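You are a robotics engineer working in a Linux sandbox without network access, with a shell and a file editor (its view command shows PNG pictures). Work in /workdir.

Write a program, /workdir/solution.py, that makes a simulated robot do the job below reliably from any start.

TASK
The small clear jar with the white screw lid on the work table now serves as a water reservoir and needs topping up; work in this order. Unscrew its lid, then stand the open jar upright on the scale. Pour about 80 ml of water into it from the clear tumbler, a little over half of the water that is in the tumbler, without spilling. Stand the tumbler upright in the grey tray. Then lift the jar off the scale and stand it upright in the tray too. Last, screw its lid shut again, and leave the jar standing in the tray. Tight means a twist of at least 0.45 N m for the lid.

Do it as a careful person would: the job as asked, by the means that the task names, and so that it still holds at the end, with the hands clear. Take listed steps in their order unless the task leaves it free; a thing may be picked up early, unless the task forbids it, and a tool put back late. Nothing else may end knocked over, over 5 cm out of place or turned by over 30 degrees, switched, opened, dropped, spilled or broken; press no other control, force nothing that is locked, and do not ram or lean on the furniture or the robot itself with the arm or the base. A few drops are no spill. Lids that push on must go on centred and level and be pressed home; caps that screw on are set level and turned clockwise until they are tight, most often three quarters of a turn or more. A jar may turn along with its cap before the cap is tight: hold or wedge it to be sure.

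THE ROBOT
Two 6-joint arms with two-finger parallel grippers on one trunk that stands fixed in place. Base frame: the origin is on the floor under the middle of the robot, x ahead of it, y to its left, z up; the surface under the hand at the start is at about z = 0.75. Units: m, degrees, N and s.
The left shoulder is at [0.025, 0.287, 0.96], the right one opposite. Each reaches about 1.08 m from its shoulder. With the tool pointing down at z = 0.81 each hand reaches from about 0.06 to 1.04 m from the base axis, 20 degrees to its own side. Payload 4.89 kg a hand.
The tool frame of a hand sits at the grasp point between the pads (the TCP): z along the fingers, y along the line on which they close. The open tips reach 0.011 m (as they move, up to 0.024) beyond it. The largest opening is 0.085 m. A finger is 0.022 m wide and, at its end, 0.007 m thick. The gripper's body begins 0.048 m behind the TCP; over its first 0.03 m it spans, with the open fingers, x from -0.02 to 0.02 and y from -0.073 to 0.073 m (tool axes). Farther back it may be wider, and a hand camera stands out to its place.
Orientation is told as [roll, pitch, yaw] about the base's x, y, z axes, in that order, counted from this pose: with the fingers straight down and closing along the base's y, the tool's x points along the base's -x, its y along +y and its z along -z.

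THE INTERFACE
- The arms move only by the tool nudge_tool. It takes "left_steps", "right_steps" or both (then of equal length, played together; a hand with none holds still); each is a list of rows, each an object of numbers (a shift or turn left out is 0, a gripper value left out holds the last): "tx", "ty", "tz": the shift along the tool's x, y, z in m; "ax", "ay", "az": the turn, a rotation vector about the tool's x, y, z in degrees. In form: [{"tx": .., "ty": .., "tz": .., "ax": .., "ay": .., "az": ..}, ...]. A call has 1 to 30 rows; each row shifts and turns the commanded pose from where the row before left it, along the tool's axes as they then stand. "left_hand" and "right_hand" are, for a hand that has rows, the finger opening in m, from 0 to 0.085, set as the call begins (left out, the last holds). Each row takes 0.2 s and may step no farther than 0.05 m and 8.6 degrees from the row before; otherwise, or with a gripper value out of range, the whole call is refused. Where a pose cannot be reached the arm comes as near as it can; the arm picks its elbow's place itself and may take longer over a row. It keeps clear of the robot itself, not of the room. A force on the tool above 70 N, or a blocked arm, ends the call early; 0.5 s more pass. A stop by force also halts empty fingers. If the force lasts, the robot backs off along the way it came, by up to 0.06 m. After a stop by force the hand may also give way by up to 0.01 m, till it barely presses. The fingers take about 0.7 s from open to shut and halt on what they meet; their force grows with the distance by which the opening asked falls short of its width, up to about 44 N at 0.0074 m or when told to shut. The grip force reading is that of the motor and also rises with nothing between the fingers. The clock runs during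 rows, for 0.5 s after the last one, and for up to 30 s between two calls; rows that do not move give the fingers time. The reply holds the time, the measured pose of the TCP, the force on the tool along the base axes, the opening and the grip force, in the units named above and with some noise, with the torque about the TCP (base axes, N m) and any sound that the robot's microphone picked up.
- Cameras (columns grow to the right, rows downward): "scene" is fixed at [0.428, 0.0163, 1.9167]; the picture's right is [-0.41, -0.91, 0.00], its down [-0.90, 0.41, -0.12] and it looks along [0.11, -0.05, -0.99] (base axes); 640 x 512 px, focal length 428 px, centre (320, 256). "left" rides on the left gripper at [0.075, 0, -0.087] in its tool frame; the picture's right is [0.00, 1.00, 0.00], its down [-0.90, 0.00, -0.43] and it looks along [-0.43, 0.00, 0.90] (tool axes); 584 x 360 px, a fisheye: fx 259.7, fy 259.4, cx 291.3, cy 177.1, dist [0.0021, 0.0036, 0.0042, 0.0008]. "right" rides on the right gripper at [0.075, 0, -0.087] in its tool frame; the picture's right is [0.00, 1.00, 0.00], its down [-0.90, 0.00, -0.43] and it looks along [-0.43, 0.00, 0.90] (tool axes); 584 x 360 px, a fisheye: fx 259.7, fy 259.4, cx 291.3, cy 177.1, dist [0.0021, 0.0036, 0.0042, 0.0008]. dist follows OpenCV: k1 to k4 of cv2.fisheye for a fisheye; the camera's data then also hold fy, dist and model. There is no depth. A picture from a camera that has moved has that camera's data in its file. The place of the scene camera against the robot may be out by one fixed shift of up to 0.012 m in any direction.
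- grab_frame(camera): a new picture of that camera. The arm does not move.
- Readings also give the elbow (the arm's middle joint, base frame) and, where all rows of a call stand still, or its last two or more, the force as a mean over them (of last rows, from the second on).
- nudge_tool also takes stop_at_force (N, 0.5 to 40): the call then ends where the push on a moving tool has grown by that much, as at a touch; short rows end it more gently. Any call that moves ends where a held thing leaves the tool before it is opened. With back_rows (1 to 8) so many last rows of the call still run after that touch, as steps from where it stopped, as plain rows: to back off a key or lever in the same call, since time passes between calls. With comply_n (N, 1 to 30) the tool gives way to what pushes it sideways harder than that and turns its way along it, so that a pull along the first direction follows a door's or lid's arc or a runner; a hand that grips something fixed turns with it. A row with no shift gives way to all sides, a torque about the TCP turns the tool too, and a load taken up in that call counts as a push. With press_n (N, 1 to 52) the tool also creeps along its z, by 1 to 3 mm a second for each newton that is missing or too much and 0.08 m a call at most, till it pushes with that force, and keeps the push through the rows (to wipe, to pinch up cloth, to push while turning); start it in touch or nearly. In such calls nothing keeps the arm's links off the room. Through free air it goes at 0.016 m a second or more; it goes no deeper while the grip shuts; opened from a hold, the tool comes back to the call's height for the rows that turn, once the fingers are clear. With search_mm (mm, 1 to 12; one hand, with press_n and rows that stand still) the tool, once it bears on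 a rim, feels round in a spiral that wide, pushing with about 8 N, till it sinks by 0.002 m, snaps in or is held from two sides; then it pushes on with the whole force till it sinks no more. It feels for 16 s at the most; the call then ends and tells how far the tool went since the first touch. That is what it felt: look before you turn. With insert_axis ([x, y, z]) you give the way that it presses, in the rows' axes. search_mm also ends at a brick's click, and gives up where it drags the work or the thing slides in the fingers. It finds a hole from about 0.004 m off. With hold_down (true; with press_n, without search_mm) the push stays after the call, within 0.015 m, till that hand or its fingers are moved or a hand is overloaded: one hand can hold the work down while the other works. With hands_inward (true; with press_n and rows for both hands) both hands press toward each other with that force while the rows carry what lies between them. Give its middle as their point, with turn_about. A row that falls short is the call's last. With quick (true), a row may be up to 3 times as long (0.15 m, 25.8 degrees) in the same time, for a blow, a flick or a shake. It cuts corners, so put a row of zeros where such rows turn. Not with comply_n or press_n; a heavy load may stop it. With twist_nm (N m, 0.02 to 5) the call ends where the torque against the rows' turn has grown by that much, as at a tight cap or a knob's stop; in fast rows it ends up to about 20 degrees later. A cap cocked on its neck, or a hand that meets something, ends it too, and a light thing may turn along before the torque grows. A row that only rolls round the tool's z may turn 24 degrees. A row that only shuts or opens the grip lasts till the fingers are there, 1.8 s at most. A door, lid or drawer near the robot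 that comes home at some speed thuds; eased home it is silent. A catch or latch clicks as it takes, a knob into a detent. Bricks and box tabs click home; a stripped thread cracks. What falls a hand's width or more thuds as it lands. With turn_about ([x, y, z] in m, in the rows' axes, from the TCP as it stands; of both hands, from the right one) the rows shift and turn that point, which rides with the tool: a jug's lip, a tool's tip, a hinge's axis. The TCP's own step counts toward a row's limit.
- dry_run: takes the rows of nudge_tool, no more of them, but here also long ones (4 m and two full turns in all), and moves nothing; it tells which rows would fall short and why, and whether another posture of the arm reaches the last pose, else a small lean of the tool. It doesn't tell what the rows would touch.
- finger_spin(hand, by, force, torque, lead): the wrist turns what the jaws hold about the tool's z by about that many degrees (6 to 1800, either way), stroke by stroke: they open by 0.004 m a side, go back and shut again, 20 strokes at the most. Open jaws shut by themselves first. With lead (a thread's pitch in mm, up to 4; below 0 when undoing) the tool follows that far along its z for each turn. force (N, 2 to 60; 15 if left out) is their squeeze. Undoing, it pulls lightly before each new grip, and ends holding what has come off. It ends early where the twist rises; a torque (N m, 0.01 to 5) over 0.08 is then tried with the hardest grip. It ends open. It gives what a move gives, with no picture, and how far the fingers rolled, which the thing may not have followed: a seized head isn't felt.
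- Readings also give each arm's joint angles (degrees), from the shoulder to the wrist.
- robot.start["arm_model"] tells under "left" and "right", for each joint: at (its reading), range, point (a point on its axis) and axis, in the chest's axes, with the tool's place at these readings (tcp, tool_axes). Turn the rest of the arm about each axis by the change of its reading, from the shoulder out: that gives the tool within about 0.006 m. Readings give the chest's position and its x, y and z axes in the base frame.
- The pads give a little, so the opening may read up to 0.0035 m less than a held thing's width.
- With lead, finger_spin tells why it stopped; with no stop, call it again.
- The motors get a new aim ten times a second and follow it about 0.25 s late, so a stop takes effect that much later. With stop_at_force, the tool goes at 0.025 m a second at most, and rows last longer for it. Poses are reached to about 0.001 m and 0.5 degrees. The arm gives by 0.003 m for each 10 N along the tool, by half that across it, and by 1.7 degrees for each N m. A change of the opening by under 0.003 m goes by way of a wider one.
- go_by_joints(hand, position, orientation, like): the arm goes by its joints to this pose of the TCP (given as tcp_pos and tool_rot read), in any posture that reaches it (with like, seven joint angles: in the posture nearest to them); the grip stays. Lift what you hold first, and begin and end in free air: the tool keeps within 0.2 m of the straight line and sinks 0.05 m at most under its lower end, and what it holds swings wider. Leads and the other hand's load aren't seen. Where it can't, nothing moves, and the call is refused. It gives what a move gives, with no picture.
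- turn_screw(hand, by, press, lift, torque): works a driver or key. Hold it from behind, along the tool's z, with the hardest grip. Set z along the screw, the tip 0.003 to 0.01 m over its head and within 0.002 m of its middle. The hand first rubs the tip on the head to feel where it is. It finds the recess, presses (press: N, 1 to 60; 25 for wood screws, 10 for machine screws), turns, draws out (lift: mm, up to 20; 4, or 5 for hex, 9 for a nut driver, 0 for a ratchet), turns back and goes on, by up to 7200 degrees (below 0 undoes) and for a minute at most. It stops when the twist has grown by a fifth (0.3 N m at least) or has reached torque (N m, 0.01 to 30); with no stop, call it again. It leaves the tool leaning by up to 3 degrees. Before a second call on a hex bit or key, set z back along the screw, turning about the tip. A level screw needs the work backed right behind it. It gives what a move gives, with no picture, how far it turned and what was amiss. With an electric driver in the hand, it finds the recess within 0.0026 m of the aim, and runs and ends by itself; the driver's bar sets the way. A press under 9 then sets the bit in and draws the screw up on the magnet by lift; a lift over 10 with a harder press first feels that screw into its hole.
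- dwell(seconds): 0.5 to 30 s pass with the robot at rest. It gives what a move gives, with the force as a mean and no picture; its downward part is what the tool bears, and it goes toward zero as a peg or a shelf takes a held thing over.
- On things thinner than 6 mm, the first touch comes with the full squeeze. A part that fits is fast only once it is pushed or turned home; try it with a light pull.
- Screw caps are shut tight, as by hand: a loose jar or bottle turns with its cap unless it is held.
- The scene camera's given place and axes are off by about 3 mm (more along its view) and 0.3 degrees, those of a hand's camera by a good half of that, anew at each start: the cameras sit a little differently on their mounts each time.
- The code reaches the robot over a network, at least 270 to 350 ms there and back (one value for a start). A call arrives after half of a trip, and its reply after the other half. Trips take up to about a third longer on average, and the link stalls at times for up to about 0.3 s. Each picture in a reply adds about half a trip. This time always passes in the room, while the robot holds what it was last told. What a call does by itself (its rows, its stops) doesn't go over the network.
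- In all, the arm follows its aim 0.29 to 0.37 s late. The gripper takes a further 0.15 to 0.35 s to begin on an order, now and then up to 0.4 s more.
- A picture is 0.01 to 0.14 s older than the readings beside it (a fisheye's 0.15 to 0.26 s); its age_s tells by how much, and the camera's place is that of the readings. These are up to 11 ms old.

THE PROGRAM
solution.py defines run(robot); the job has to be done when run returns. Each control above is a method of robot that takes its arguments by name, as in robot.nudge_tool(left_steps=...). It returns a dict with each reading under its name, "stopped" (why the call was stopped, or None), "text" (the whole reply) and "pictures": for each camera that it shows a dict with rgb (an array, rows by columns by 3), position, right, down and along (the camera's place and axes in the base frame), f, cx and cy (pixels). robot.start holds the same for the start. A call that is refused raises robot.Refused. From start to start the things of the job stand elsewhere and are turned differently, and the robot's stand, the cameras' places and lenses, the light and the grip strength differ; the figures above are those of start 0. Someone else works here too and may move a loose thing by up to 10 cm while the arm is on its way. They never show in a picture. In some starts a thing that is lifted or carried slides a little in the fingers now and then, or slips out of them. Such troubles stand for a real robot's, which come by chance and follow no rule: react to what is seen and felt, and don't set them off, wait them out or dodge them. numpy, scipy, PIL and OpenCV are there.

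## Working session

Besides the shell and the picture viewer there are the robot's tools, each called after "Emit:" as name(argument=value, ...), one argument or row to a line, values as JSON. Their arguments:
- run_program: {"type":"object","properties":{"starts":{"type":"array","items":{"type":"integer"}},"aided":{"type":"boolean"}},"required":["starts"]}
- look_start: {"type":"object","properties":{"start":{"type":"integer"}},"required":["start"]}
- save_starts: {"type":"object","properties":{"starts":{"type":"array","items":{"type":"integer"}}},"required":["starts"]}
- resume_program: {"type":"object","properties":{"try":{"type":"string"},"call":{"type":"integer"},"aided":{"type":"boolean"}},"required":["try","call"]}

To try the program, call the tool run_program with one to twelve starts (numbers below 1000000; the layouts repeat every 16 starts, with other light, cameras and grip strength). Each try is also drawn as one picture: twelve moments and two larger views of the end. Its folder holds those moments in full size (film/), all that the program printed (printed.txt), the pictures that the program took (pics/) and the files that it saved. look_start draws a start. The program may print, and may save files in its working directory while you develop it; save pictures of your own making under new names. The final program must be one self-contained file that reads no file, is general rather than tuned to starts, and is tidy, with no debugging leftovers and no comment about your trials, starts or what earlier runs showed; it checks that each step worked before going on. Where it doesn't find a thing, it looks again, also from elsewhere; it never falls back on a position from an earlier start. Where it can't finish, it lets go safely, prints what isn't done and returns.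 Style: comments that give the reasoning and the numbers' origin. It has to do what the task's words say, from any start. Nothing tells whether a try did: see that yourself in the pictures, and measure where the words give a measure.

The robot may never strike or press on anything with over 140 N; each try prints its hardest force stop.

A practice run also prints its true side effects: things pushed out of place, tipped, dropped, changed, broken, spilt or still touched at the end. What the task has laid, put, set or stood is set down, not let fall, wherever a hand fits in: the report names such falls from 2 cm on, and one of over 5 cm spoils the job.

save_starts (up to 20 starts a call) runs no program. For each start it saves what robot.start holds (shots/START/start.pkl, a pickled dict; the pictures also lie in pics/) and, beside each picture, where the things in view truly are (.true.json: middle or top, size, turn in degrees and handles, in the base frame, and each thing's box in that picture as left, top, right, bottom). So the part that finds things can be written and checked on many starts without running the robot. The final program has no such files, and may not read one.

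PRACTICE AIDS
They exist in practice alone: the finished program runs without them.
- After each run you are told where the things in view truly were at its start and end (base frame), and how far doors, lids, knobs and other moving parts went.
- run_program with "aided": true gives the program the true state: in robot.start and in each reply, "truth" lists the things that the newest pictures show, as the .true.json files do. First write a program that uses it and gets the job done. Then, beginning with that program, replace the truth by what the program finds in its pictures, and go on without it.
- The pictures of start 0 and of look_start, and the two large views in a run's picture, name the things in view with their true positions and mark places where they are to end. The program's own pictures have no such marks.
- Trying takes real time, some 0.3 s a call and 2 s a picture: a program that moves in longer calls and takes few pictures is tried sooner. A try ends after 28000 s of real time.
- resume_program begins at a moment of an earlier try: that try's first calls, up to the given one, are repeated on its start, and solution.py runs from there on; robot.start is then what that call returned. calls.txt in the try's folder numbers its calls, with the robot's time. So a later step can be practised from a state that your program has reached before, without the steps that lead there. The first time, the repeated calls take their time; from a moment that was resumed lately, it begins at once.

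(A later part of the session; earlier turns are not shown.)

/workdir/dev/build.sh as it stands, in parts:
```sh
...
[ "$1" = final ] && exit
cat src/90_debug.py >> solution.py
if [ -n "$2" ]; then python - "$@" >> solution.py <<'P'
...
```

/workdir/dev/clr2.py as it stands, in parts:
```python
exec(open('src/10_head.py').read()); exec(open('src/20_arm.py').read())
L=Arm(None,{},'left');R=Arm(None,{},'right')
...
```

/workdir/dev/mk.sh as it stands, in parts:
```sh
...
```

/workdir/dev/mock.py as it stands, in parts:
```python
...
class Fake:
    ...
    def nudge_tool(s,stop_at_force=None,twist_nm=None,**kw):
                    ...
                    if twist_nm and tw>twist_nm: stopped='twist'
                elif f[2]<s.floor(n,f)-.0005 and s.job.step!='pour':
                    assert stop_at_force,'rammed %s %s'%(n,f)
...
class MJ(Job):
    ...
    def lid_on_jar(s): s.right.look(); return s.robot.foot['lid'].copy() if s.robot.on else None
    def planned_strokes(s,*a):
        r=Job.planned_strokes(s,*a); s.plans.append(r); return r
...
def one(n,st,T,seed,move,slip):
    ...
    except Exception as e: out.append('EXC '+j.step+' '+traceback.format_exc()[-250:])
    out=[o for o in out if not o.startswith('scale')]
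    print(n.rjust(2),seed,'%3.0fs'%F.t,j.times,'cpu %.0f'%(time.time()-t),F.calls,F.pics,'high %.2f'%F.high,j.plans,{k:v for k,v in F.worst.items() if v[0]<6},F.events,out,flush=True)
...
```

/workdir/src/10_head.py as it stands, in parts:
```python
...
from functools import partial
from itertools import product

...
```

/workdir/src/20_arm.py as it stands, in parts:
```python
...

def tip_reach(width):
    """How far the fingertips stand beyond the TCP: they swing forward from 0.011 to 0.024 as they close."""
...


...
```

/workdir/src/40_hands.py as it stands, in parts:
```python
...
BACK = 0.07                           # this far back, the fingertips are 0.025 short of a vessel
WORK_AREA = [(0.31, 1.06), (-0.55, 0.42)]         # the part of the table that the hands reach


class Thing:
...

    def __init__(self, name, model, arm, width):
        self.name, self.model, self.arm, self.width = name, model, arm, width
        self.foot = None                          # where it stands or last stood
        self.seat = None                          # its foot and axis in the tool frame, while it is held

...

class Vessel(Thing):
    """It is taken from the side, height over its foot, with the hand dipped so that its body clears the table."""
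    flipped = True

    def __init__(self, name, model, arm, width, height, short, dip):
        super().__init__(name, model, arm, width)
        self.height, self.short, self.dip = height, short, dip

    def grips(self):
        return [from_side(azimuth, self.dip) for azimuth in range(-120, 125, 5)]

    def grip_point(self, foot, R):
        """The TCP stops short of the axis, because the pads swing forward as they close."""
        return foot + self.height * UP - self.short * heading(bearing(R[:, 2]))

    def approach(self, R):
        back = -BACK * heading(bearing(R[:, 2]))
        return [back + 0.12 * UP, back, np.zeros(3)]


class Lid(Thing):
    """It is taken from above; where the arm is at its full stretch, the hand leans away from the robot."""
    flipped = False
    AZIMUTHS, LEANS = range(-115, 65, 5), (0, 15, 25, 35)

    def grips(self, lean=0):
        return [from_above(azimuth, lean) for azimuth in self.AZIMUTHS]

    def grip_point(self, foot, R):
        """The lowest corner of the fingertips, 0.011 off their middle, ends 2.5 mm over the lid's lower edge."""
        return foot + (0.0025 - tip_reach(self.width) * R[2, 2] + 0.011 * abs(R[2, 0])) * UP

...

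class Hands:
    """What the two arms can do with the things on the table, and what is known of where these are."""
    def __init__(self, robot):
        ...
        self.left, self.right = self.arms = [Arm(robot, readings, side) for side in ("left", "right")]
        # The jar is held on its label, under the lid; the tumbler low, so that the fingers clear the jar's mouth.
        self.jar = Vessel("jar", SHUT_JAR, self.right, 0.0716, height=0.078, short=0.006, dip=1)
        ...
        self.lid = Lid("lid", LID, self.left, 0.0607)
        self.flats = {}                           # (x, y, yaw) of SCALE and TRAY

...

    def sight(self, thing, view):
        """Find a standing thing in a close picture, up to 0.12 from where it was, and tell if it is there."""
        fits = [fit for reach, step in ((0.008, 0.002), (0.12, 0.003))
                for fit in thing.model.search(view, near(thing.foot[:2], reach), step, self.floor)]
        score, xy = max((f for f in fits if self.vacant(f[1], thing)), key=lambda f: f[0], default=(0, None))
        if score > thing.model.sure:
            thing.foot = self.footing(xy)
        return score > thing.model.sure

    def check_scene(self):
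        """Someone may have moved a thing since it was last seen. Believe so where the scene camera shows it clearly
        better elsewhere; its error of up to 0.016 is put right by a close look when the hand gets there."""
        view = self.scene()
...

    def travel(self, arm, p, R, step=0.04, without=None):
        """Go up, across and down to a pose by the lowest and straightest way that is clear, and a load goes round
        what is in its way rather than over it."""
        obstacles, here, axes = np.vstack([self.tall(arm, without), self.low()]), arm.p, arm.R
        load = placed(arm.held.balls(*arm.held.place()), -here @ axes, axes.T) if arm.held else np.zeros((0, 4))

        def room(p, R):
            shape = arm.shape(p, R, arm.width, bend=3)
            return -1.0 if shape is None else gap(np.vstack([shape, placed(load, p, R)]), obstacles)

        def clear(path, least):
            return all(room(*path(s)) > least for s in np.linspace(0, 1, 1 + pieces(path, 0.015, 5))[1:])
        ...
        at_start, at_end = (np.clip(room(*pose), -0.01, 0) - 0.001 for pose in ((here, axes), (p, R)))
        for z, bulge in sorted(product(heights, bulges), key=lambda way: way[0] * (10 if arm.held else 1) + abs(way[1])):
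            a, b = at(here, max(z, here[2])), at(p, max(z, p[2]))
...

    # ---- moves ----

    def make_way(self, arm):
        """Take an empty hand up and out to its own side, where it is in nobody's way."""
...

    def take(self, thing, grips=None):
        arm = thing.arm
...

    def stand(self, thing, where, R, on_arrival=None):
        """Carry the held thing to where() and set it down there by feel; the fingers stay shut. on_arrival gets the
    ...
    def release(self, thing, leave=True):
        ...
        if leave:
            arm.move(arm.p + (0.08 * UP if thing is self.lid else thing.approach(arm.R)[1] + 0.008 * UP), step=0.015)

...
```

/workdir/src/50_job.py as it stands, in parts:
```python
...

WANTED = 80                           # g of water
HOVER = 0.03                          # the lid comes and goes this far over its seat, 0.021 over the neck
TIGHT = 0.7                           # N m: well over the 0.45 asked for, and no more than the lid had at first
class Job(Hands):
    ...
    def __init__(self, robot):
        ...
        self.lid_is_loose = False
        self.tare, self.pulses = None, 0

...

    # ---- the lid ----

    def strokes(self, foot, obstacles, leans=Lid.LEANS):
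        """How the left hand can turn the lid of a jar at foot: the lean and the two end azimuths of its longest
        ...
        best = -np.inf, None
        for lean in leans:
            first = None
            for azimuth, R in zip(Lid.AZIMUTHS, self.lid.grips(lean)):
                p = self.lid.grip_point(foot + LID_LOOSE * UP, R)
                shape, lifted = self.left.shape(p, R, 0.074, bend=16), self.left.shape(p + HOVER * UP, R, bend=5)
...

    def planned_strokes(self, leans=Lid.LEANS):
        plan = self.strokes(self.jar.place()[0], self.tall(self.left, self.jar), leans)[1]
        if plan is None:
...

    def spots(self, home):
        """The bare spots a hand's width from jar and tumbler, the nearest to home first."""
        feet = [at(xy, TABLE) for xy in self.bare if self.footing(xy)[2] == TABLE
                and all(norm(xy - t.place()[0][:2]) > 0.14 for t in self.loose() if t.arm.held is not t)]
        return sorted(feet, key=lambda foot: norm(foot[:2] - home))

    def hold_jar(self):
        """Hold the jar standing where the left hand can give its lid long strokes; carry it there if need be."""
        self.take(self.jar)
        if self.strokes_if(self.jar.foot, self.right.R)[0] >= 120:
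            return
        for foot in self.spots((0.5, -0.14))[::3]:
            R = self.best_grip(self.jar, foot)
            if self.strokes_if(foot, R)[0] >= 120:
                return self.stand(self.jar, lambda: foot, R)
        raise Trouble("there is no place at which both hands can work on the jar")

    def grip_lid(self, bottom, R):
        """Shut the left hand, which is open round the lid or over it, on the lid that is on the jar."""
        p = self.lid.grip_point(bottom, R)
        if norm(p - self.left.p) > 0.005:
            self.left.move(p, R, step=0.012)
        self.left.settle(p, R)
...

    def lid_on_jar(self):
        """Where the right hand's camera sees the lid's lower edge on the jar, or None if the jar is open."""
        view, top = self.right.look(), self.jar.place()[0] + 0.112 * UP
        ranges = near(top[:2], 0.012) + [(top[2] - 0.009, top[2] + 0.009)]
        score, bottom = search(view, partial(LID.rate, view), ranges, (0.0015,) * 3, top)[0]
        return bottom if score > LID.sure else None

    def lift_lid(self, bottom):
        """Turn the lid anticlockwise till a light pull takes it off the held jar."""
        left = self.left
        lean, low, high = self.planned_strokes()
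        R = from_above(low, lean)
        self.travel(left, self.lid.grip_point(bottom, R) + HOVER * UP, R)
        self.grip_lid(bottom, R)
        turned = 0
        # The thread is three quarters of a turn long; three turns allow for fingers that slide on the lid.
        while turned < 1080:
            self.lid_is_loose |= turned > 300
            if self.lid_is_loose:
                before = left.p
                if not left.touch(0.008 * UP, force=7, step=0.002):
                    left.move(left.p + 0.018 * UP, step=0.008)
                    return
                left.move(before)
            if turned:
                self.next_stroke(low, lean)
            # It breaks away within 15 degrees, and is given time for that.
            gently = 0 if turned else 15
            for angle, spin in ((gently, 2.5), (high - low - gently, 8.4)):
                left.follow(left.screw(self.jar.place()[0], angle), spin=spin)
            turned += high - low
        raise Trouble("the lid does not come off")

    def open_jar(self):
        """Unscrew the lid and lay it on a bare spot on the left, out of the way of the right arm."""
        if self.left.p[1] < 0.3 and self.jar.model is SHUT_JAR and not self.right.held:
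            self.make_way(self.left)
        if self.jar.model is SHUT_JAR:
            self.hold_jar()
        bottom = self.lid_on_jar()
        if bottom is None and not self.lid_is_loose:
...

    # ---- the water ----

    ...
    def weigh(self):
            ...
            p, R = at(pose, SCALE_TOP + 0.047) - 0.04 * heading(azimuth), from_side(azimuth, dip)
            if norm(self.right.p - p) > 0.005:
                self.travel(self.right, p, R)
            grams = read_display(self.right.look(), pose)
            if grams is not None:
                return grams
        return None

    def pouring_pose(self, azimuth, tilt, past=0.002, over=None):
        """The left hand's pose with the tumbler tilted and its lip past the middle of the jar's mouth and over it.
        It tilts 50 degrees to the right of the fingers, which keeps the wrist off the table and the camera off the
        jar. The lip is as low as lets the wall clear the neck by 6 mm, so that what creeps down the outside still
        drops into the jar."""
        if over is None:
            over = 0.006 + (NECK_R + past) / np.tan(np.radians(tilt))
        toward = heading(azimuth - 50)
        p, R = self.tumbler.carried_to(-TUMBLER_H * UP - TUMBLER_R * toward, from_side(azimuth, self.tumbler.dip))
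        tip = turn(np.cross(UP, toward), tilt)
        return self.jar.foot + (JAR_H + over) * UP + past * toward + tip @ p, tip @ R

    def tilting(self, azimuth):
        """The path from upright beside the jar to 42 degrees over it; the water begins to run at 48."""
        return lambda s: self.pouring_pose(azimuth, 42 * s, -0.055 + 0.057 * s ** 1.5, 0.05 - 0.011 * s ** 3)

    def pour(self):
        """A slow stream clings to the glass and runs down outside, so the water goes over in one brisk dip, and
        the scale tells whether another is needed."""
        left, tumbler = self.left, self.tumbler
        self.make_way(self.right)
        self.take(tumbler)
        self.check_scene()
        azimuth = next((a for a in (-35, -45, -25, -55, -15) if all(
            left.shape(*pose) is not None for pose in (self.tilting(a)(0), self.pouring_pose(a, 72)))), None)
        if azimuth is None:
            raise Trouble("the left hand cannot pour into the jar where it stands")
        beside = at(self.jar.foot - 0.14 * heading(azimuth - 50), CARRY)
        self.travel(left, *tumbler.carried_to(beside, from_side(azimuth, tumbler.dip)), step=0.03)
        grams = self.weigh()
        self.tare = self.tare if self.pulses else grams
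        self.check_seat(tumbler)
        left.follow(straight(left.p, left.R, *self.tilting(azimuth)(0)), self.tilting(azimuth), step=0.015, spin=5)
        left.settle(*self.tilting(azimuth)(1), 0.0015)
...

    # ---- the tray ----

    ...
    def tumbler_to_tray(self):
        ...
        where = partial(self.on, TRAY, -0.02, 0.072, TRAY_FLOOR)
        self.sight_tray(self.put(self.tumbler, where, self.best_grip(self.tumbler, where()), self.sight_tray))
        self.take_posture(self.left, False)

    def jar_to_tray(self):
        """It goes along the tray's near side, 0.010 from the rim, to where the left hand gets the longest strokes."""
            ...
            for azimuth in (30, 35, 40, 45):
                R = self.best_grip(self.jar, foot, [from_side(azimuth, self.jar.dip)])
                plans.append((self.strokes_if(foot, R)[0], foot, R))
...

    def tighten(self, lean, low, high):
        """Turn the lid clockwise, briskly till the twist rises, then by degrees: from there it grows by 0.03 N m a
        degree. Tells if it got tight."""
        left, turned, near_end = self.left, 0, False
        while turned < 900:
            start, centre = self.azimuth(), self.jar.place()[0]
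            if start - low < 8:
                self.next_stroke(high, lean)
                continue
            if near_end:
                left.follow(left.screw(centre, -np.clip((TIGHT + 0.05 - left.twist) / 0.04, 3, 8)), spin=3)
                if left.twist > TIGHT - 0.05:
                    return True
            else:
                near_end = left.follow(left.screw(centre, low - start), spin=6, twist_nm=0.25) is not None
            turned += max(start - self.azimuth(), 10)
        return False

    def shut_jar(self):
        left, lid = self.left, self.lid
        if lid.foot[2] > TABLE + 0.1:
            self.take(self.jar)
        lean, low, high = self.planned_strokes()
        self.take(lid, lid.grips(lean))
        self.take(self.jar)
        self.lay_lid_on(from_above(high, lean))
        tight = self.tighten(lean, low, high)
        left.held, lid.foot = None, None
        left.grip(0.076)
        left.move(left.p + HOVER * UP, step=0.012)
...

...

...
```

View /workdir/dev/a.png

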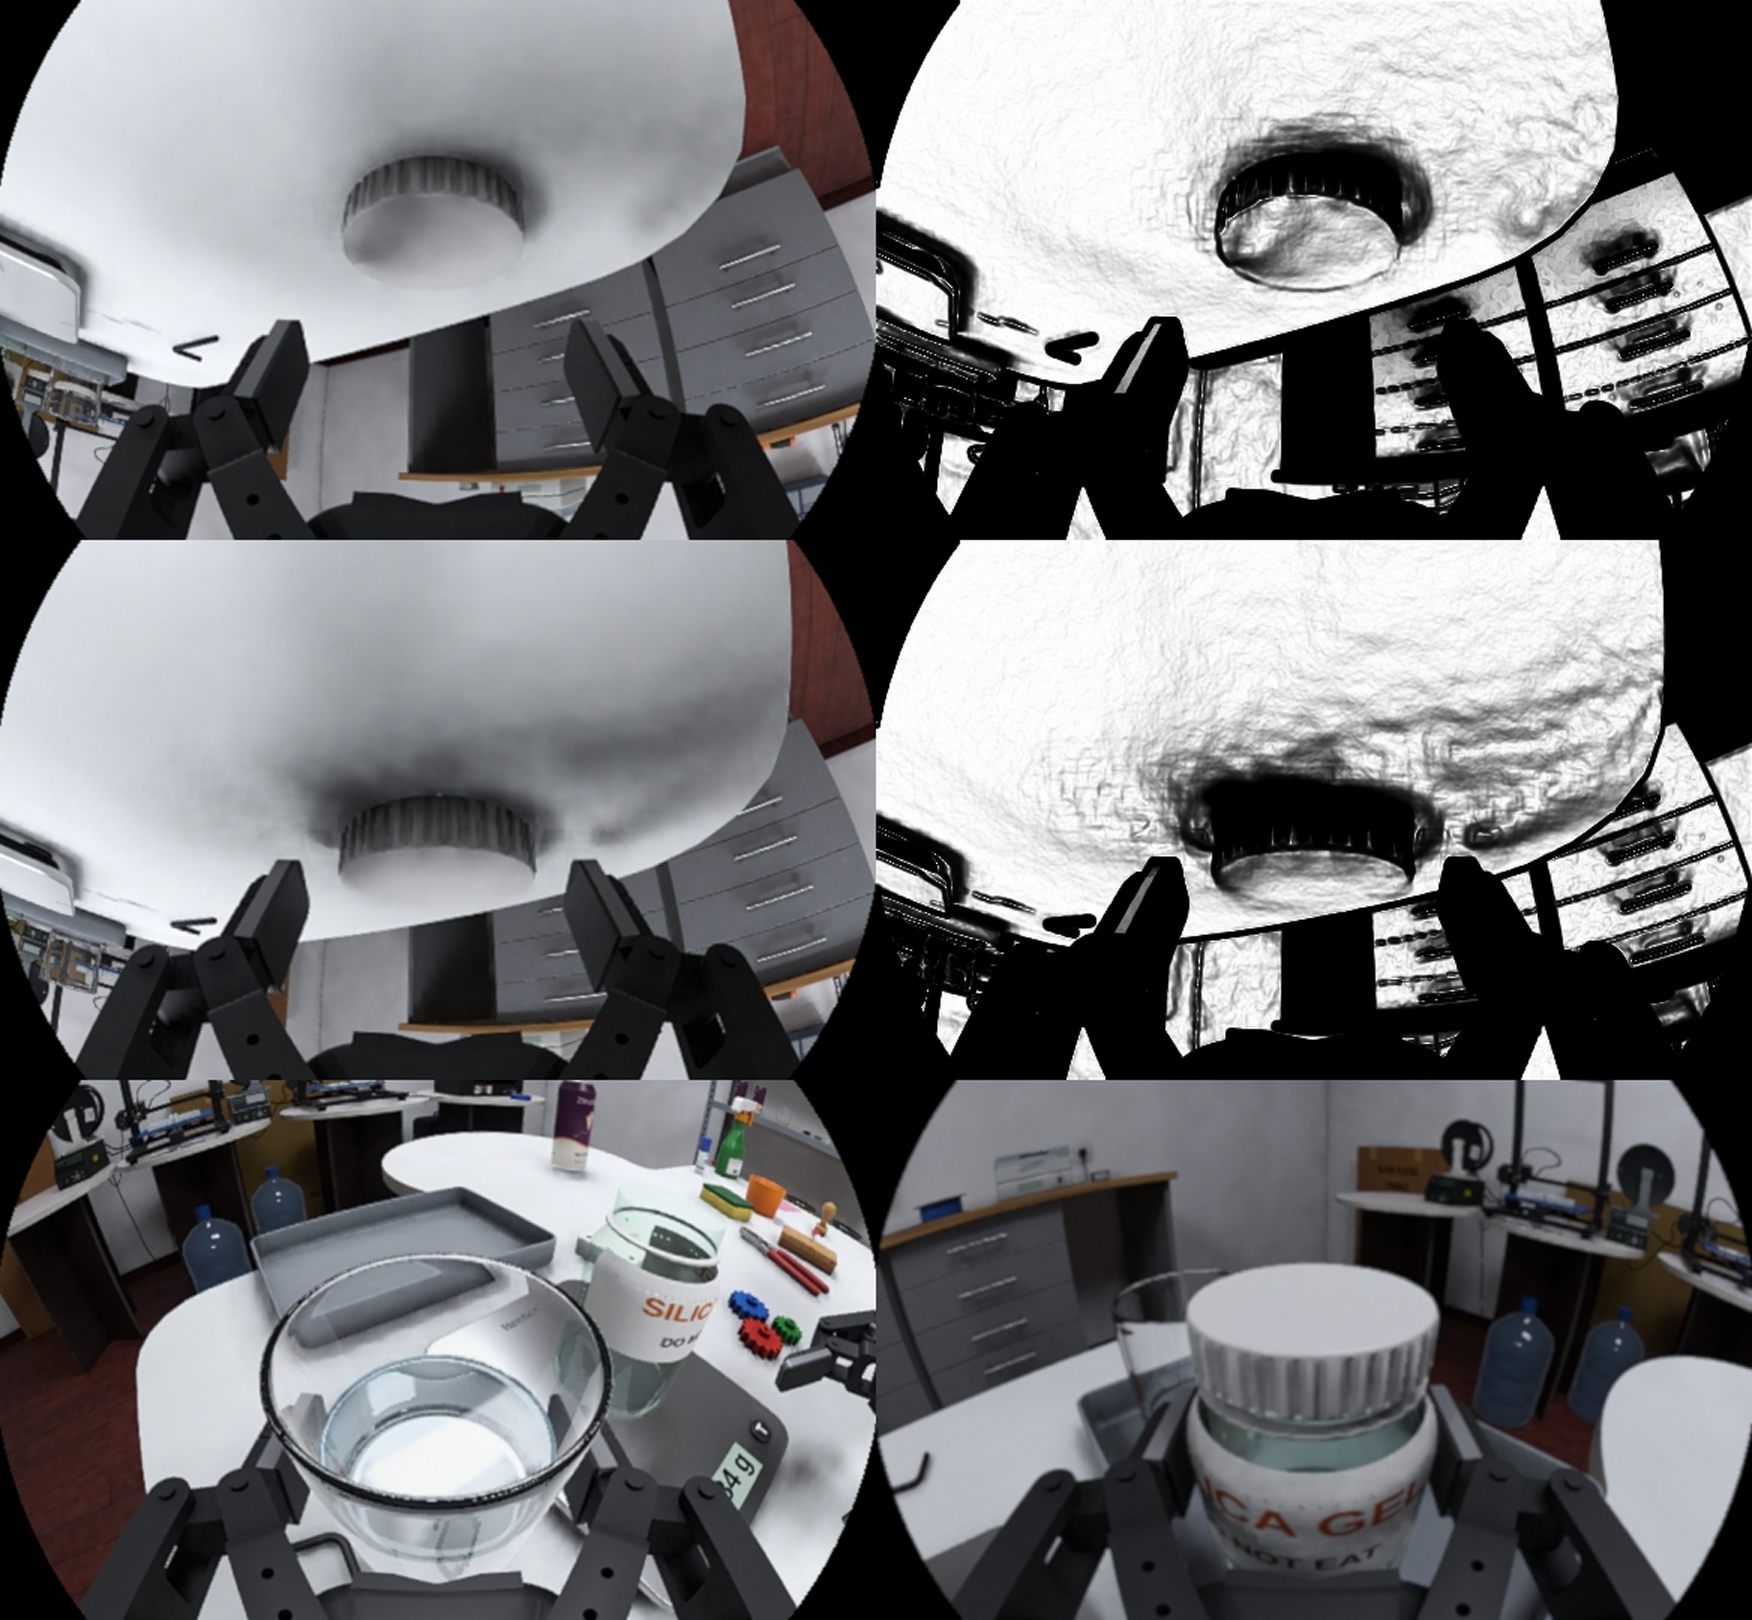

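```bash
cd /workdir && python - <<'E'
def sub(f,a,b):
    s=open(f).read(); assert s.count(a)==1,(f,a,s.count(a)); open(f,'w').write(s.replace(a,b))
def between(f,a,b,new):
    s=open(f).read(); i=s.index(a); j=s.index(b,i); open(f,'w').write(s[:i]+new+s[j:])
H='src/40_hands.py'; Jb='src/50_job.py'
sub(H,"WORK_AREA = [(0.31, 1.06), (-0.55, 0.42)]         # the part of the table that the hands reach\n","")
sub(H,"""    def __init__(self, name, model, arm, width):
        self.name, self.model, self.arm, self.width = name, model, arm, width
""","""    def __init__(self, name, model, arm, width, slants):
        self.name, self.model, self.arm, self.width = name, model, arm, width
        self.slants = slants                      # the hand's slants that can take it, the best first
        self.slant = slants[0]                    # the one that it was last taken with
""")
between(H,"class Vessel(Thing):","class Hands:",'''class Vessel(Thing):
    """It is taken from the side. holds gives, for each dip of the hand, the TCP's height over the vessel's foot and
    how far it stops short of the axis, which keeps the palm off the vessel."""
    flipped, azimuths, axes = True, range(-120, 121, 3), staticmethod(from_side)

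    def __init__(self, name, model, arm, width, holds):
        super().__init__(name, model, arm, width, list(holds))
        self.holds = holds

    def grip_point(self, foot, R):
        height, short = self.holds[min(self.holds, key=lambda dip: abs(dip - dip_of(R)))]
        return foot + height * UP - short * heading(bearing(R[:, 2]))

    def approach(self, R):
        back = -BACK * heading(bearing(R[:, 2]))
        return [back + 0.1 * UP, back + 0.015 * UP, np.zeros(3)]


class Lid(Thing):
    """It is taken from above; where the arm is at its full stretch, the hand leans away from the robot."""
    flipped, azimuths, axes = False, range(-115, 65, 5), staticmethod(from_above)

    def grip_point(self, foot, R):
        """The lowest corner of the fingertips, 0.011 off their middle, ends 2.5 mm over the lid's lower edge."""
        return foot + (0.0025 - tip_reach(self.width) * R[2, 2] + 0.011 * abs(R[2, 0])) * UP

    def approach(self, R):
        return [0.1 * UP, 0.03 * UP, np.zeros(3)]


''')
between(H,"        # The jar is held on its label","        self.flats = {}",'''        # The jar is held on its label, and level, which keeps the hand's camera out of the way of the work on the
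        # lid. The tumbler is held low, so that the fingers clear the jar's mouth, and with enough dip for the wrist
        # to clear the table. The steeper holds are for a vessel that stands close to the robot.
        self.jar = Vessel("jar", SHUT_JAR, self.right, 0.0716, dict.fromkeys((1, 7, 30), (0.078, 0.006)))
        self.tumbler = Vessel("tumbler", TUMBLER, self.left, 0.0763, {16: (0.052, 0.003), 30: (0.066, 0.007)})
        self.lid = Lid("lid", LID, self.left, 0.0607, (0, 15, 25, 35))
''')
sub('src/20_arm.py','''def tip_reach(width):''','''def dip_of(R):
    return -np.degrees(np.arcsin(np.clip(R[2, 2], -1, 1)))


def tip_reach(width):''')
between(H,"    def sight(self","    def check_scene",'''    def sight(self, thing, view):
        """Find a standing thing in a close picture, up to 0.12 from where it was, and tell if it is there. A chance
        fit just where it was is unlikely, so there a fainter outline will do, as in the shadow of the hand."""
        fits = [(score / 0.6 if norm(xy - thing.foot[:2]) < 0.004 else score, xy)
                for reach, step in ((0.008, 0.002), (0.12, 0.003))
                for score, xy in thing.model.search(view, near(thing.foot[:2], reach), step, self.floor)[:3]]
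        score, xy = max((f for f in fits if self.vacant(f[1], thing)), key=lambda f: f[0], default=(0, None))
        if score > thing.model.sure:
            thing.foot = self.footing(xy)
        return score > thing.model.sure

''')
sub(H,'''    def travel(self, arm, p, R, step=0.04, without=None):
        """Go up, across and down to a pose by the lowest and straightest way that is clear, and a load goes round
        what is in its way rather than over it."""
''','''    def way(self, arm, p, R, without=None):
        """The lowest and straightest clear way up, across and down to a pose, or None. A load goes round what is in
        its way rather than over it, so that it would not fall far."""
''')
between(H,"        for z, bulge in sorted(product","    # ---- moves ----",'''        climbing_cost = 10 if arm.held else 1
        for z, bulge in sorted(product(heights, bulges), key=lambda way: climbing_cost * way[0] + abs(way[1])):
            a, b = at(here, max(z, here[2])), at(p, max(z, p[2]))
            up, across, down = straight(here, axes, a, axes), arm.swing(a, axes, b, R, bulge), straight(b, R, p, R)
            if clear(across, 0) and clear(up, at_start) and clear(down, at_end):
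                return up, across, down
        return None

    def grips(self, thing, foot, slant, azimuths=None):
        """The hand's axes that can take or leave a thing at foot. First come those with most room round the hand
        and in the elbow, and with the wrist farthest from its singular line."""
        arm, tall, low = thing.arm, self.tall(thing.arm, thing), self.low()
        rated = []
        for R in (thing.axes(azimuth, slant) for azimuth in azimuths or thing.azimuths):
            points = [thing.grip_point(foot, R) + shift for shift in [0.04 * UP] + thing.approach(R)]
            shapes = list(takewhile(lambda shape: shape is not None, (arm.shape(p, R) for p in points)))
            if len(shapes) < len(points):
                continue
            room, joints = gap(np.vstack(shapes), tall), np.array([arm.solve(p, R, arm.flipped)[0] for p in points])
            if room > 0 and gap(np.vstack(shapes), low) > 0:
                rated.append((1000 * min(room, 0.03) + min(160 - joints[:, 2].max(), joints[:, 2].min(), 30)
                              - 0.15 * abs(abs(joints[-1, 4]) - 90) - 0.02 * abs(joints[-1, 5]), R))
        return [R for _, R in sorted(rated, key=lambda grip: -grip[0])]

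    def best_grip(self, thing, foot, slant=None, azimuths=None):
        return next(iter(self.grips(thing, foot, thing.slant if slant is None else slant, azimuths)), None)

''')
sub(H,'''    def make_way(self, arm):''','''    def travel(self, arm, p, R, step=0.04, without=None):
        way = self.way(arm, p, R, without)
        if way is None:
            raise Trouble(f"the {arm.side} arm has no clear way")
        stopped = arm.follow(*way, step=step)
        if stopped and arm.held:
            raise Slipped(arm.held)
        if stopped or norm(arm.p - p) > 0.02:
            raise Trouble(f"the {arm.side} arm was stopped on its way")

    def make_way(self, arm):''')
between(H,"    def take(self, thing","    def stand(self",'''    def choose_grip(self, thing, slants):
        for slant in slants:
            for R in self.grips(thing, thing.foot, slant)[:12:4]:
                if self.way(thing.arm, thing.grip_point(thing.foot, R) + thing.approach(R)[0], R):
                    thing.slant = slant
                    return R
        raise Trouble(f"there is no room to take the {thing.name}")

    def take(self, thing, slants=None):
        arm = thing.arm
        if arm.held is thing:
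            return
        self.take_posture(arm, thing.flipped)
        for _ in range(6):
            already_round = norm(thing.grip_point(thing.foot, arm.R) - arm.p) < 0.006
            R = arm.R if already_round else self.choose_grip(thing, slants or thing.slants)
            if self.reach_round(thing, R, (2,) if already_round else (0, 1, 2)):
                if self.close_on(thing, thing.foot):
                    return
                arm.move(arm.p + thing.approach(R)[1], step=0.012)
        raise Trouble(f"the {thing.name} could not be gripped")

''')
sub(H,"arm.move(arm.p + (0.08 * UP if thing is self.lid else thing.approach(arm.R)[1] + 0.008 * UP), step=0.015)","arm.move(arm.p + (0.08 * UP if thing is self.lid else thing.approach(arm.R)[1]), step=0.015)")
sub('src/10_head.py',"from itertools import product","from itertools import product, takewhile")

# ---- job ----
sub(Jb,"WANTED = 80                           # g of water\n","""WANTED, ENOUGH = 80, 72               # g of water: asked for, and within a tenth of that
BRIMMING, PER_DEGREE = 48.0, 4.8      # the tilt at which the water reaches the tumbler's lip; g for each degree more
READY = 42.0                          # the tilt at which the tumbler waits over the jar
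""")
sub(Jb,"self.tare, self.pulses = None, 0","self.tare, self.brimming = None, BRIMMING")
sub(Jb,"    def strokes(self, foot, obstacles, leans=Lid.LEANS):","    def strokes(self, foot, obstacles):")
sub(Jb,"""        for lean in leans:
            first = None
            for azimuth, R in zip(Lid.AZIMUTHS, self.lid.grips(lean)):
""","""        for lean in self.lid.slants:
            first = None
            for azimuth in Lid.azimuths:
                R = from_above(azimuth, lean)
""")
sub(Jb,"""    def planned_strokes(self, leans=Lid.LEANS):
        plan = self.strokes(self.jar.place()[0], self.tall(self.left, self.jar), leans)[1]""","""    def planned_strokes(self):
        plan = self.strokes(self.jar.place()[0], self.tall(self.left, self.jar))[1]""")
between(Jb,"    def spots(self","    def grip_lid","")
sub(Jb,"    # ---- the lid ----\n",'''    def spots(self, home):
        """The bare spots that are a hand's width from all that stands on the table, the nearest to home first."""
        self.check_scene()
        feet = [at(xy, TABLE) for xy in self.bare if self.footing(xy)[2] == TABLE
                and all(norm(xy - t.place()[0][:2]) > 0.14 for t in self.loose() if t.arm.held is not t)]
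        return sorted(feet, key=lambda foot: norm(foot[:2] - home))

    def take_for_work(self, thing, home, will_do):
        """Take a vessel so that will_do(foot, R). If it stands too close to the robot or to another thing for that,
        first move it to a bare spot near home."""
        self.take(thing)
        if will_do(thing.foot, thing.arm.R):
            return
        for foot in self.spots(home)[:60:3]:
            R = self.best_grip(thing, foot)
            if R is not None and any(will_do(foot, self.best_grip(thing, foot, slant)) for slant in thing.slants[:-1]):
                self.put(thing, lambda: foot, R)
                return self.take(thing)
        raise Trouble(f"there is no room to work with the {thing.name}")

    # ---- the lid ----
''')
between(Jb,"    def lid_on_jar","    # ---- the water ----",'''    def lid_on_jar(self):
        """Where the right hand's camera sees the lid's lower edge on the jar, or None if the jar is open. The lid
        scores over 0.4, the bare neck under 0.15."""
        view, top = self.right.look(), self.jar.place()[0] + 0.112 * UP
        ranges = near(top[:2], 0.012) + [(top[2] - 0.009, top[2] + 0.009)]
        score, bottom = search(view, partial(LID.rate, view), ranges, (0.0015,) * 3, top)[0]
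        return bottom if score > 0.22 else None

    def reach_for_lid(self, bottom, R):
        self.lid.foot = None
        self.travel(self.left, self.lid.grip_point(bottom, R) + HOVER * UP, R)
        self.grip_lid(bottom, R)

    def undo(self, lean, low, high):
        """Turn the held lid anticlockwise till a light pull takes it off the held jar."""
        left, turned = self.left, 0
        # The thread is three quarters of a turn long; three turns allow for fingers that slide on the lid.
        while turned < 1080:
            self.lid_is_loose |= turned > 300
            if self.lid_is_loose:
                before = left.p
                if not left.touch(0.008 * UP, force=7, step=0.002):
                    left.move(before + HOVER * UP, step=0.008)
                    return
                left.move(before)
            if self.azimuth() > low + 5:
                self.next_stroke(low, lean)
            # It breaks away within 15 degrees, and is given time for that.
            gently = 0 if turned else 15
            left.follow(left.screw(self.jar.place()[0], gently), spin=2.5)
            left.follow(left.screw(self.jar.place()[0], high - low - gently), spin=8.4)
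            turned += high - low
        raise Trouble("the lid does not come off")

    def open_jar(self):
        """Unscrew the lid and lay it on a bare spot on the left, out of the way of the right arm."""
        if not self.lid_is_loose:
            if self.left.p[1] < 0.3:
                self.make_way(self.left)
            self.take_for_work(self.jar, (0.55, -0.1), lambda foot, R: self.strokes_if(foot, R)[0] >= 100)
        bottom = self.lid_on_jar()
        if bottom is None and not self.lid_is_loose:
            raise Slipped(self.jar)
        if bottom is not None:
            lean, low, high = self.planned_strokes()
            self.lid.slant = lean
            self.reach_for_lid(bottom, from_above(low, lean))
            self.undo(lean, low, high)
        self.jar.model = OPEN_JAR
        if self.left.held:
            plans = ((foot, self.best_grip(self.lid, foot)) for foot in self.spots((0.48, 0.2)))
            foot, R = next((plan for plan in plans if plan[1] is not None), (None, None))
            self.put(self.lid, lambda: foot, R)
        elif not self.sight(self.lid, self.left.look()):
            self.hunt_for(self.lid, near(self.lid.foot[:2], 0.3))

''')
between(Jb,"            if norm(self.right.p - p) > 0.005:","    # ---- the tray ----",'''            if norm(self.right.p - p) > 0.005:
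                if not self.way(self.right, p, R):
                    continue
                self.travel(self.right, p, R)
            grams = read_display(self.right.look(), pose)
            if grams is not None:
                return grams
        return None

    def pouring_pose(self, azimuth, tilt, past=-0.004, over=None):
        """The left hand's pose with the tumbler tilted, and its lip past the middle of the jar's mouth and over it.
        It tilts 50 degrees to the right of the fingers, which keeps the wrist off the table and the camera off the
        jar. The stream carries up to 0.02 forward, so the lip stays a little short of the middle, and it is as low
        as lets the wall clear the neck by 6 mm."""
        if over is None:
            over = 0.006 + (NECK_R + past) / np.tan(np.radians(tilt))
        toward = heading(azimuth - 50)
        p, R = self.tumbler.carried_to(-TUMBLER_H * UP - TUMBLER_R * toward, from_side(azimuth, self.tumbler.slant))
        tip = turn(np.cross(UP, toward), tilt)
        return self.jar.foot + (JAR_H + over) * UP + past * toward + tip @ p, tip @ R

    def tilting(self, azimuth):
        """The path from upright beside the jar to ready over it."""
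        return lambda s: self.pouring_pose(azimuth, READY * s, -0.055 + 0.051 * s ** 1.5, 0.05 - 0.018 * s ** 3)

    def dip(self, azimuth, grams):
        """Tip the tumbler and bring it back so that about grams run out. A trickle clings to the glass and a gush
        shoots past the jar, so the flow is started and cut briskly and held at about 50 g a second between: 2 degrees
        a row, with the tilt 5.7 degrees ahead of what has run out. The least that goes over cleanly is 10 g."""
        def ramp(a, b, step):
            return np.linspace(a, b, 1 + int(np.ceil(abs(b - a) / step)))[1:]
        knee = self.brimming + 8
        peak = max(knee, self.brimming + 5.7 + grams / PER_DEGREE)
        tilts = np.r_[ramp(READY, knee, 7.5), ramp(knee, peak, 2.1), ramp(peak, READY, 8)]
        self.brimming = peak - 5.7
        self.left.play(rows_through([(self.left.p, self.left.R)] + [self.pouring_pose(azimuth, t) for t in tilts]))

    def pour(self):
        """The first dip is meant to give all of it; the scale tells whether more is needed."""
        left, tumbler = self.left, self.tumbler
        self.make_way(self.right)
        self.take_for_work(tumbler, (0.52, 0.12), lambda foot, R: R is not None and dip_of(R) < 20)
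        self.check_scene()
        azimuth = next((a for a in (-35, -45, -25, -55, -15) if all(
            left.shape(*pose) is not None for pose in (self.tilting(a)(0), self.pouring_pose(a, 78)))), None)
        if azimuth is None:
            raise Trouble("the left hand cannot pour into the jar where it stands")
        beside = at(self.jar.foot - 0.14 * heading(azimuth - 50), CARRY), from_side(azimuth, tumbler.slant)
        self.travel(left, *tumbler.carried_to(*beside), step=0.03)
        grams = self.weigh()
        if not self.sight(self.jar, self.right.look()) or self.jar.foot[2] != SCALE_TOP:
            self.jar_to_scale()
            grams = self.weigh()
        if self.brimming == BRIMMING:
            self.tare = grams
        self.check_seat(tumbler)
        tilting = self.tilting(azimuth)
        left.follow(straight(left.p, left.R, *tilting(0)), tilting, step=0.015, spin=5)
        left.settle(*tilting(1), 0.0015)
        if self.brimming == BRIMMING:
            self.dip(azimuth, WANTED)
            grams = self.weigh()
        # With less than half of it in the jar the water has gone astray, and more would only follow it.
        for _ in range(2):
            if None not in (grams, self.tare) and WANTED / 2 < grams - self.tare < ENOUGH:
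                self.dip(azimuth, min(WANTED - (grams - self.tare), 25))
                grams = self.weigh()
        left.follow(straight(left.p, left.R, *tilting(1)), lambda s: tilting(1 - s),
                    straight(*tilting(0), *tumbler.carried_to(*beside)), step=0.015, spin=5)
        print("The scale could not be read; the water was measured by the tilt alone." if None in (grams, self.tare)
              else f"Poured {grams - self.tare} ml of {WANTED}.")

''')
sub(Jb,"R = self.best_grip(self.jar, foot, [from_side(azimuth, self.jar.dip)])","R = self.best_grip(self.jar, foot, azimuths=[azimuth])")
sub(Jb,"""        self.take_posture(self.left, False)
        self.take(self.jar)
        plans = []""","""        self.take_posture(self.left, False)
        self.take(self.jar, self.jar.slants[:2])
        plans = []""")
sub(Jb,"""self.sight_tray))
        self.take_posture(self.left, False)
""","""self.sight_tray))
""")
between(Jb,"    def tighten(self","    # ---- the whole ----",'''    def tighten(self, lean, low, high):
        """Turn the lid clockwise, briskly till the twist rises, then by degrees: from there it grows by 0.03 N m a
        degree. Tells if it got tight."""
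        left, turned, near_end = self.left, 0, False
        while turned < 720:
            start, centre = self.azimuth(), self.jar.place()[0]
            if start - low < 8:
                self.next_stroke(high, lean)
                continue
            if near_end:
                left.follow(left.screw(centre, -np.clip((TIGHT + 0.05 - left.twist) / 0.04, 3, 8)), spin=3)
                if left.twist > TIGHT - 0.05:
                    return True
                near_end = left.twist > 0.1
            else:
                near_end = left.follow(left.screw(centre, low - start), spin=6, twist_nm=0.25) is not None
            turned += max(start - self.azimuth(), 20)
        return False

    def shut_jar(self):
        """A lid that has gone on askew gets stiff while it still sits high; it is then undone and laid on anew."""
        left, lid, jar = self.left, self.lid, self.jar
        lean, low, high = self.planned_strokes()
        R, bottom = from_above(high, lean), self.lid_on_jar()
        if bottom is None:
            self.take(lid, [lean])
        self.take(jar)
        for again in range(3):
            if bottom is not None:
                self.reach_for_lid(bottom, R)
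            if again:
                self.undo(lean, low, high)
            if again or bottom is None or bottom[2] - jar.place()[0][2] > LID_LOOSE + 0.003:
                self.lay_lid_on(R)
            tight = self.tighten(lean, low, high)
            left.held, lid.foot = None, None
            left.grip(0.076)
            left.move(left.p + HOVER * UP, step=0.012)
            self.make_way(left)
            bottom = self.lid_on_jar()
            if bottom is None:
                raise Trouble("the lid is not to be seen on the jar")
            if tight and bottom[2] - jar.place()[0][2] < LID_SHUT + 0.003:
                jar.model = SHUT_JAR
                return
        raise Trouble("the lid does not get tight")

    def leave_jar(self):
        self.release(self.jar)
        if not self.sight(self.jar, self.right.look()) or self.jar.foot[2] != TRAY_FLOOR:
            raise Trouble("the jar does not stand in the tray")
        self.make_way(self.right)

''')
sub(Jb,'''"screw the lid shut": self.shut_jar}''','''"screw the lid shut": self.shut_jar, "leave the jar in the tray": self.leave_jar}''')
sub('src/90_debug.py',"held=t.arm.held is t,","held=t.arm.held is t, slant=t.slant,")
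sub('src/90_debug.py',"t.model = MODELS[e['model']]","t.model = MODELS[e['model']]; t.slant = e['slant']")
sub('src/90_debug.py',"_wrap(Job, 'weigh'","_wrap(Hands, 'choose_grip', lambda s, a, r: (a[0].name, a[0].slant, round(bearing(r[:, 1]) - 90)))\n_wrap(Job, 'weigh'")
sub('dev/mock.py',"    out=[o for o in out if not o.startswith('scale')]","    out=[o for o in out if not o.startswith('Poured 79')]")
sub('dev/mock.py',"    def planned_strokes(s,*a):","    def choose_grip(s,t,sl):\n        R=Job.choose_grip(s,t,sl); s.plans.append(t.name[0]+str(t.slant)); return R\n    def planned_strokes(s,*a):")
E
cd dev; time bash mk.sh plain 0
```

```text
 0 0 305s [8, 107, 22, 48, 16, 32, 62, 10] cpu 18 85 40 high 0.04 ['j1', 'j1', (0, -115, 60), 't16', 'j1', (15, -100, 35), 'l15'] {} [] ['Done.']
 1 1 304s [8, 104, 22, 47, 16, 32, 63, 11] cpu 19 85 40 high 0.04 ['j30', 'j1', (0, -115, 60), 't16', 'j1', (0, -115, 60), 'l0'] {} [] ['Done.']
 2 2  17s [8] cpu 3 3 0 high 0.00 [] {} [] ['Stopped: there is no room to take the jar. Not done: unscrew the lid, stand the jar on the scale, pour the water, stand the tumbler in the tray, stand the jar in the tray, screw the lid shut, leave the jar in the tray.']
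 3 3 306s [8, 107, 22, 46, 16, 32, 63, 11] cpu 21 86 40 high 0.04 ['j30', 'j1', (0, -115, 60), 't16', 'j1', (0, -115, 60), 'l0'] {} [] ['Done.']
 4 4 284s [8, 78, 23, 46, 16, 33, 71, 10] cpu 14 80 34 high 0.04 ['j1', (0, -115, 60), 't16', 'j1', (25, -85, 20), 'l25'] {} [] ['Done.']
 5 5 276s [8, 78, 23, 45, 16, 32, 64, 10] cpu 18 77 34 high 0.04 ['j1', (0, -115, 60), 't16', 'j1', (0, -115, 60), 'l0'] {} [] ['Done.']
 6 6 305s [8, 106, 22, 47, 16, 32, 64, 10] cpu 20 86 40 high 0.04 ['j1', 'j1', (0, -115, 60), 't16', 'j1', (0, -115, 60), 'l0'] {} [] ['Done.']
 7 7 165s [8, 79, 23] cpu 8 46 16 high 0.04 ['j1', (0, -115, 60), 't30'] {} [] ['Stopped: the tumbler did not come to stand. Not done: pour the water, stand the tumbler in the tray, stand the jar in the tray, screw the lid shut, leave the jar in the tray.']
 8 8 278s [8, 78, 23, 46, 17, 32, 64, 11] cpu 17 77 34 high 0.04 ['j1', (0, -115, 60), 't16', 'j1', (0, -115, 60), 'l0'] {} [] ['Done.']
 9 9 163s [8, 78, 22] cpu 10 46 16 high 0.04 ['j1', (0, -115, 60), 't30'] {} [] ['Stopped: the tumbler did not come to stand. Not done: pour the water, stand the tumbler in the tray, stand the jar in the tray, screw the lid shut, leave the jar in the tray.']
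10 10 283s [8, 77, 22, 47, 16, 33, 70, 10] cpu 14 80 34 high 0.04 ['j1', (0, -115, 60), 't16', 'j1', (25, -80, 20), 'l25'] {} [] ['Done.']
11 11  18s [8] cpu 3 3 0 high 0.00 [] {} [] ['Stopped: there is no room to take the jar. Not done: unscrew the lid, stand the jar on the scale, pour the water, stand the tumbler in the tray, stand the jar in the tray, screw the lid shut, leave the jar in the tray.']
12 12 309s [8, 108, 22, 48, 16, 32, 64, 10] cpu 22 86 40 high 0.04 ['j30', 'j1', (0, -115, 60), 't16', 'j1', (0, -115, 60), 'l0'] {} [] ['Done.']
13 13 323s [8, 89, 23, 45, 16, 33, 99, 9] cpu 13 100 34 high 0.04 ['j7', (0, -85, 60), 't16', 'j1', (35, -65, -25), 'l35'] {'arms': (5, 'open_jar')} [] ['Done.']
14 14 278s [8, 77, 23, 47, 16, 32, 64, 11] cpu 16 77 34 high 0.04 ['j1', (0, -115, 60), 't16', 'j1', (0, -115, 60), 'l0'] {} [] ['Done.']
15 15 303s [8, 93, 24, 46, 16, 33, 73, 10] cpu 16 84 34 high 0.04 ['j7', (0, -85, 60), 't16', 'j1', (15, -75, 35), 'l15'] {'arms': (5, 'open_jar')} [] ['Done.']
real	2m5.822s
user	3m51.069s
sys	0m0.545s
```

```bash
cd /workdir && python - <<'E'
def sub(f,a,b):
    s=open(f).read(); assert s.count(a)==1,(f,a,s.count(a)); open(f,'w').write(s.replace(a,b))
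sub('dev/mock.py',"elif f[2]<s.floor(n,f)-.0005 and s.job.step!='pour':","elif f[2]<s.floor(n,f)-.0005:")
sub('src/50_job.py',"""                self.put(thing, lambda: foot, R)
                return self.take(thing)
""","""                self.stand(thing, lambda: foot, R)
                if not will_do(thing.foot, thing.arm.R):
                    self.release(thing)
                    self.take(thing)
                return
""")
E
cd dev; cat > t3.py <<'E'
from mock import *
for n,st,T in shots():
    if n not in sys.argv[1:]: continue
    F=Fake(st,T,np.random.default_rng(0),[],0); j=MJ(F); F.job=j; j.B=BARE[n]; j.plans=[]; j.survey()
    j.make_way(j.left); j.take_posture(j.right,True); print(n,j.jar.foot,j.tumbler.foot)
    for sl in j.jar.slants:
        G=j.grips(j.jar,j.jar.foot,sl); print(sl,[(round(bearing(R[:,2])),bool(j.way(j.right,j.jar.grip_point(j.jar.foot,R)+j.jar.approach(R)[0],R))) for R in G])
        for R in G[:3]:
            w=j.right.swing(j.right.p,j.right.R,j.jar.grip_point(j.jar.foot,R)+j.jar.approach(R)[0],R,0)
            for s in np.linspace(0,1,11): print('   ',np.round(w(s)[0],2),np.round(j.right.solve(*w(s),True)[0]),j.right.shape(*w(s),bend=3) is not None)
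E
python t3.py 2 11
```

```text
2 [ 0.366 -0.283  0.75 ] [0.468 0.052 0.75 ]
1 []
7 []
30 [(-45, False), (-48, False), (-51, False), (-54, False)]
    [ 0.64 -0.47  1.08] [-31.  -1. 113.   5. -60.  -9.] True
    [ 0.64 -0.44  1.06] [-23.  -1. 114.   6. -73.  -5.] True
    [ 0.63 -0.41  1.05] [-14.  -0. 115.   7. -85.  -1.] True
    [ 0.62 -0.37  1.03] [ -6.   1. 116.   7. -96.   4.] True
    [ 0.6  -0.34  1.02] [   2.    2.  116.    6. -108.    9.] True
    [ 0.56 -0.31  1.  ] [  10.    4.  116.    4. -119.   15.] True
    [ 0.53 -0.29  0.99] [  18.    7.  116.    1. -130.   23.] True
    [ 0.48 -0.27  0.97] [  26.   10.  115.   -6. -139.   35.] False
    [ 0.43 -0.25  0.96] [  34.   15.  115.  -17. -147.   52.] False
    [ 0.37 -0.24  0.94] [  43.   20.  115.  -32. -151.   76.] False
    [ 0.31 -0.23  0.93] [  51.   26.  116.  -48. -150.  101.] True
    [ 0.64 -0.47  1.08] [-31.  -1. 113.   5. -60.  -9.] True
    [ 0.64 -0.44  1.06] [-23.  -1. 114.   6. -73.  -5.] True
    [ 0.64 -0.41  1.05] [-14.   0. 115.   7. -85.  -1.] True
    [ 0.62 -0.38  1.03] [ -6.   2. 115.   7. -97.   4.] True
    [ 0.6  -0.35  1.02] [   2.    3.  115.    6. -109.    9.] True
    [ 0.57 -0.32  1.  ] [  10.    5.  115.    4. -120.   16.] True
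    [ 0.53 -0.29  0.99] [  18.    8.  115.   -0. -131.   25.] True
    [ 0.49 -0.27  0.97] [  26.   11.  114.   -8. -141.   37.] False
    [ 0.43 -0.25  0.96] [  34.   17.  113.  -20. -148.   56.] False
    [ 0.38 -0.24  0.94] [  42.   23.  113.  -36. -151.   81.] False
    [ 0.32 -0.23  0.93] [  50.   28.  114.  -52. -149.  106.] True
    [ 0.64 -0.47  1.08] [-31.  -1. 113.   5. -60.  -9.] True
    [ 0.64 -0.44  1.06] [-23.  -0. 114.   6. -73.  -5.] True
    [ 0.64 -0.41  1.05] [-15.   1. 114.   7. -85.  -0.] True
    [ 0.63 -0.38  1.03] [ -6.   2. 114.   7. -98.   4.] True
    [ 0.61 -0.35  1.02] [   2.    4.  114.    6. -110.   10.] True
    [ 0.58 -0.32  1.  ] [  10.    6.  114.    4. -122.   17.] True
    [ 0.54 -0.3   0.99] [  18.    9.  113.   -1. -132.   26.] True
    [ 0.49 -0.27  0.97] [  26.   13.  112.   -9. -142.   39.] False
    [ 0.44 -0.25  0.96] [  34.   18.  111.  -23. -149.   59.] False
    [ 0.38 -0.24  0.94] [  42.   25.  111.  -40. -151.   86.] False
    [ 0.32 -0.22  0.93] [  50.   30.  112.  -56. -148.  111.] True
11 [ 0.414 -0.327  0.75 ] [0.59  0.264 0.75 ]
1 []
7 []
30 [(-57, False), (-60, False), (-21, True), (54, True)]
    [ 0.64 -0.47  1.08] [-31.  -1. 113.   5. -60.  -9.] True
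    [ 0.64 -0.45  1.06] [-24.  -0. 114.   6. -72.  -5.] True
    [ 0.64 -0.43  1.05] [-17.   1. 114.   7. -84.  -1.] True
    [ 0.63 -0.41  1.03] [-10.   2. 114.   7. -96.   4.] True
    [ 0.61 -0.39  1.02] [  -3.    4.  114.    6. -108.    9.] True
    [ 0.59 -0.37  1.  ] [   4.    6.  114.    4. -119.   15.] True
    [ 0.56 -0.34  0.99] [  11.    9.  113.    0. -130.   24.] True
    [ 0.52 -0.32  0.97] [  18.   13.  112.   -7. -139.   36.] False
    [ 0.48 -0.3   0.96] [  25.   18.  110.  -18. -147.   53.] False
    [ 0.43 -0.28  0.94] [  32.   24.  109.  -34. -151.   76.] False
    [ 0.37 -0.26  0.93] [  39.   29.  110.  -50. -149.  102.] True
    [ 0.64 -0.47  1.08] [-31.  -1. 113.   5. -60.  -9.] True
    [ 0.65 -0.45  1.06] [-24.  -0. 114.   6. -73.  -4.] True
    [ 0.64 -0.43  1.05] [-17.   1. 114.   7. -85.  -0.] True
    [ 0.64 -0.41  1.03] [-10.   3. 114.   7. -97.   4.] True
    [ 0.62 -0.39  1.02] [  -3.    5.  113.    6. -109.   10.] True
    [ 0.6  -0.37  1.  ] [   4.    7.  113.    4. -120.   16.] True
    [ 0.56 -0.35  0.99] [  11.   10.  111.   -1. -131.   25.] True
    [ 0.53 -0.33  0.97] [  18.   14.  110.   -9. -141.   38.] False
    [ 0.48 -0.3   0.96] [  25.   20.  108.  -21. -148.   56.] False
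    [ 0.43 -0.28  0.94] [  32.   26.  107.  -38. -151.   81.] False
    [ 0.38 -0.26  0.93] [  39.   31.  108.  -55. -149.  107.] True
    [ 0.64 -0.47  1.08] [-31.  -1. 113.   5. -60.  -9.] True
    [ 0.63 -0.43  1.06] [-24.  -3. 116.   6. -69.  -6.] True
    [ 0.61 -0.4   1.05] [-18.  -4. 119.   6. -77.  -4.] True
    [ 0.59 -0.37  1.03] [-12.  -5. 122.   7. -85.  -1.] True
    [ 0.56 -0.34  1.02] [ -6.  -6. 124.   7. -92.   2.] True
    [ 0.53 -0.32  1.  ] [   0.   -7.  127.    7. -100.    5.] True
    [ 0.49 -0.31  0.99] [   6.   -8.  129.    6. -107.    9.] True
    [ 0.46 -0.3   0.97] [  12.   -9.  132.    5. -114.   13.] True
    [ 0.42 -0.29  0.96] [  17.   -9.  134.    4. -120.   17.] True
    [ 0.38 -0.29  0.94] [  22.   -9.  137.    2. -125.   23.] True
    [ 0.34 -0.3   0.93] [  27.   -9.  139.   -0. -130.   29.] True
```

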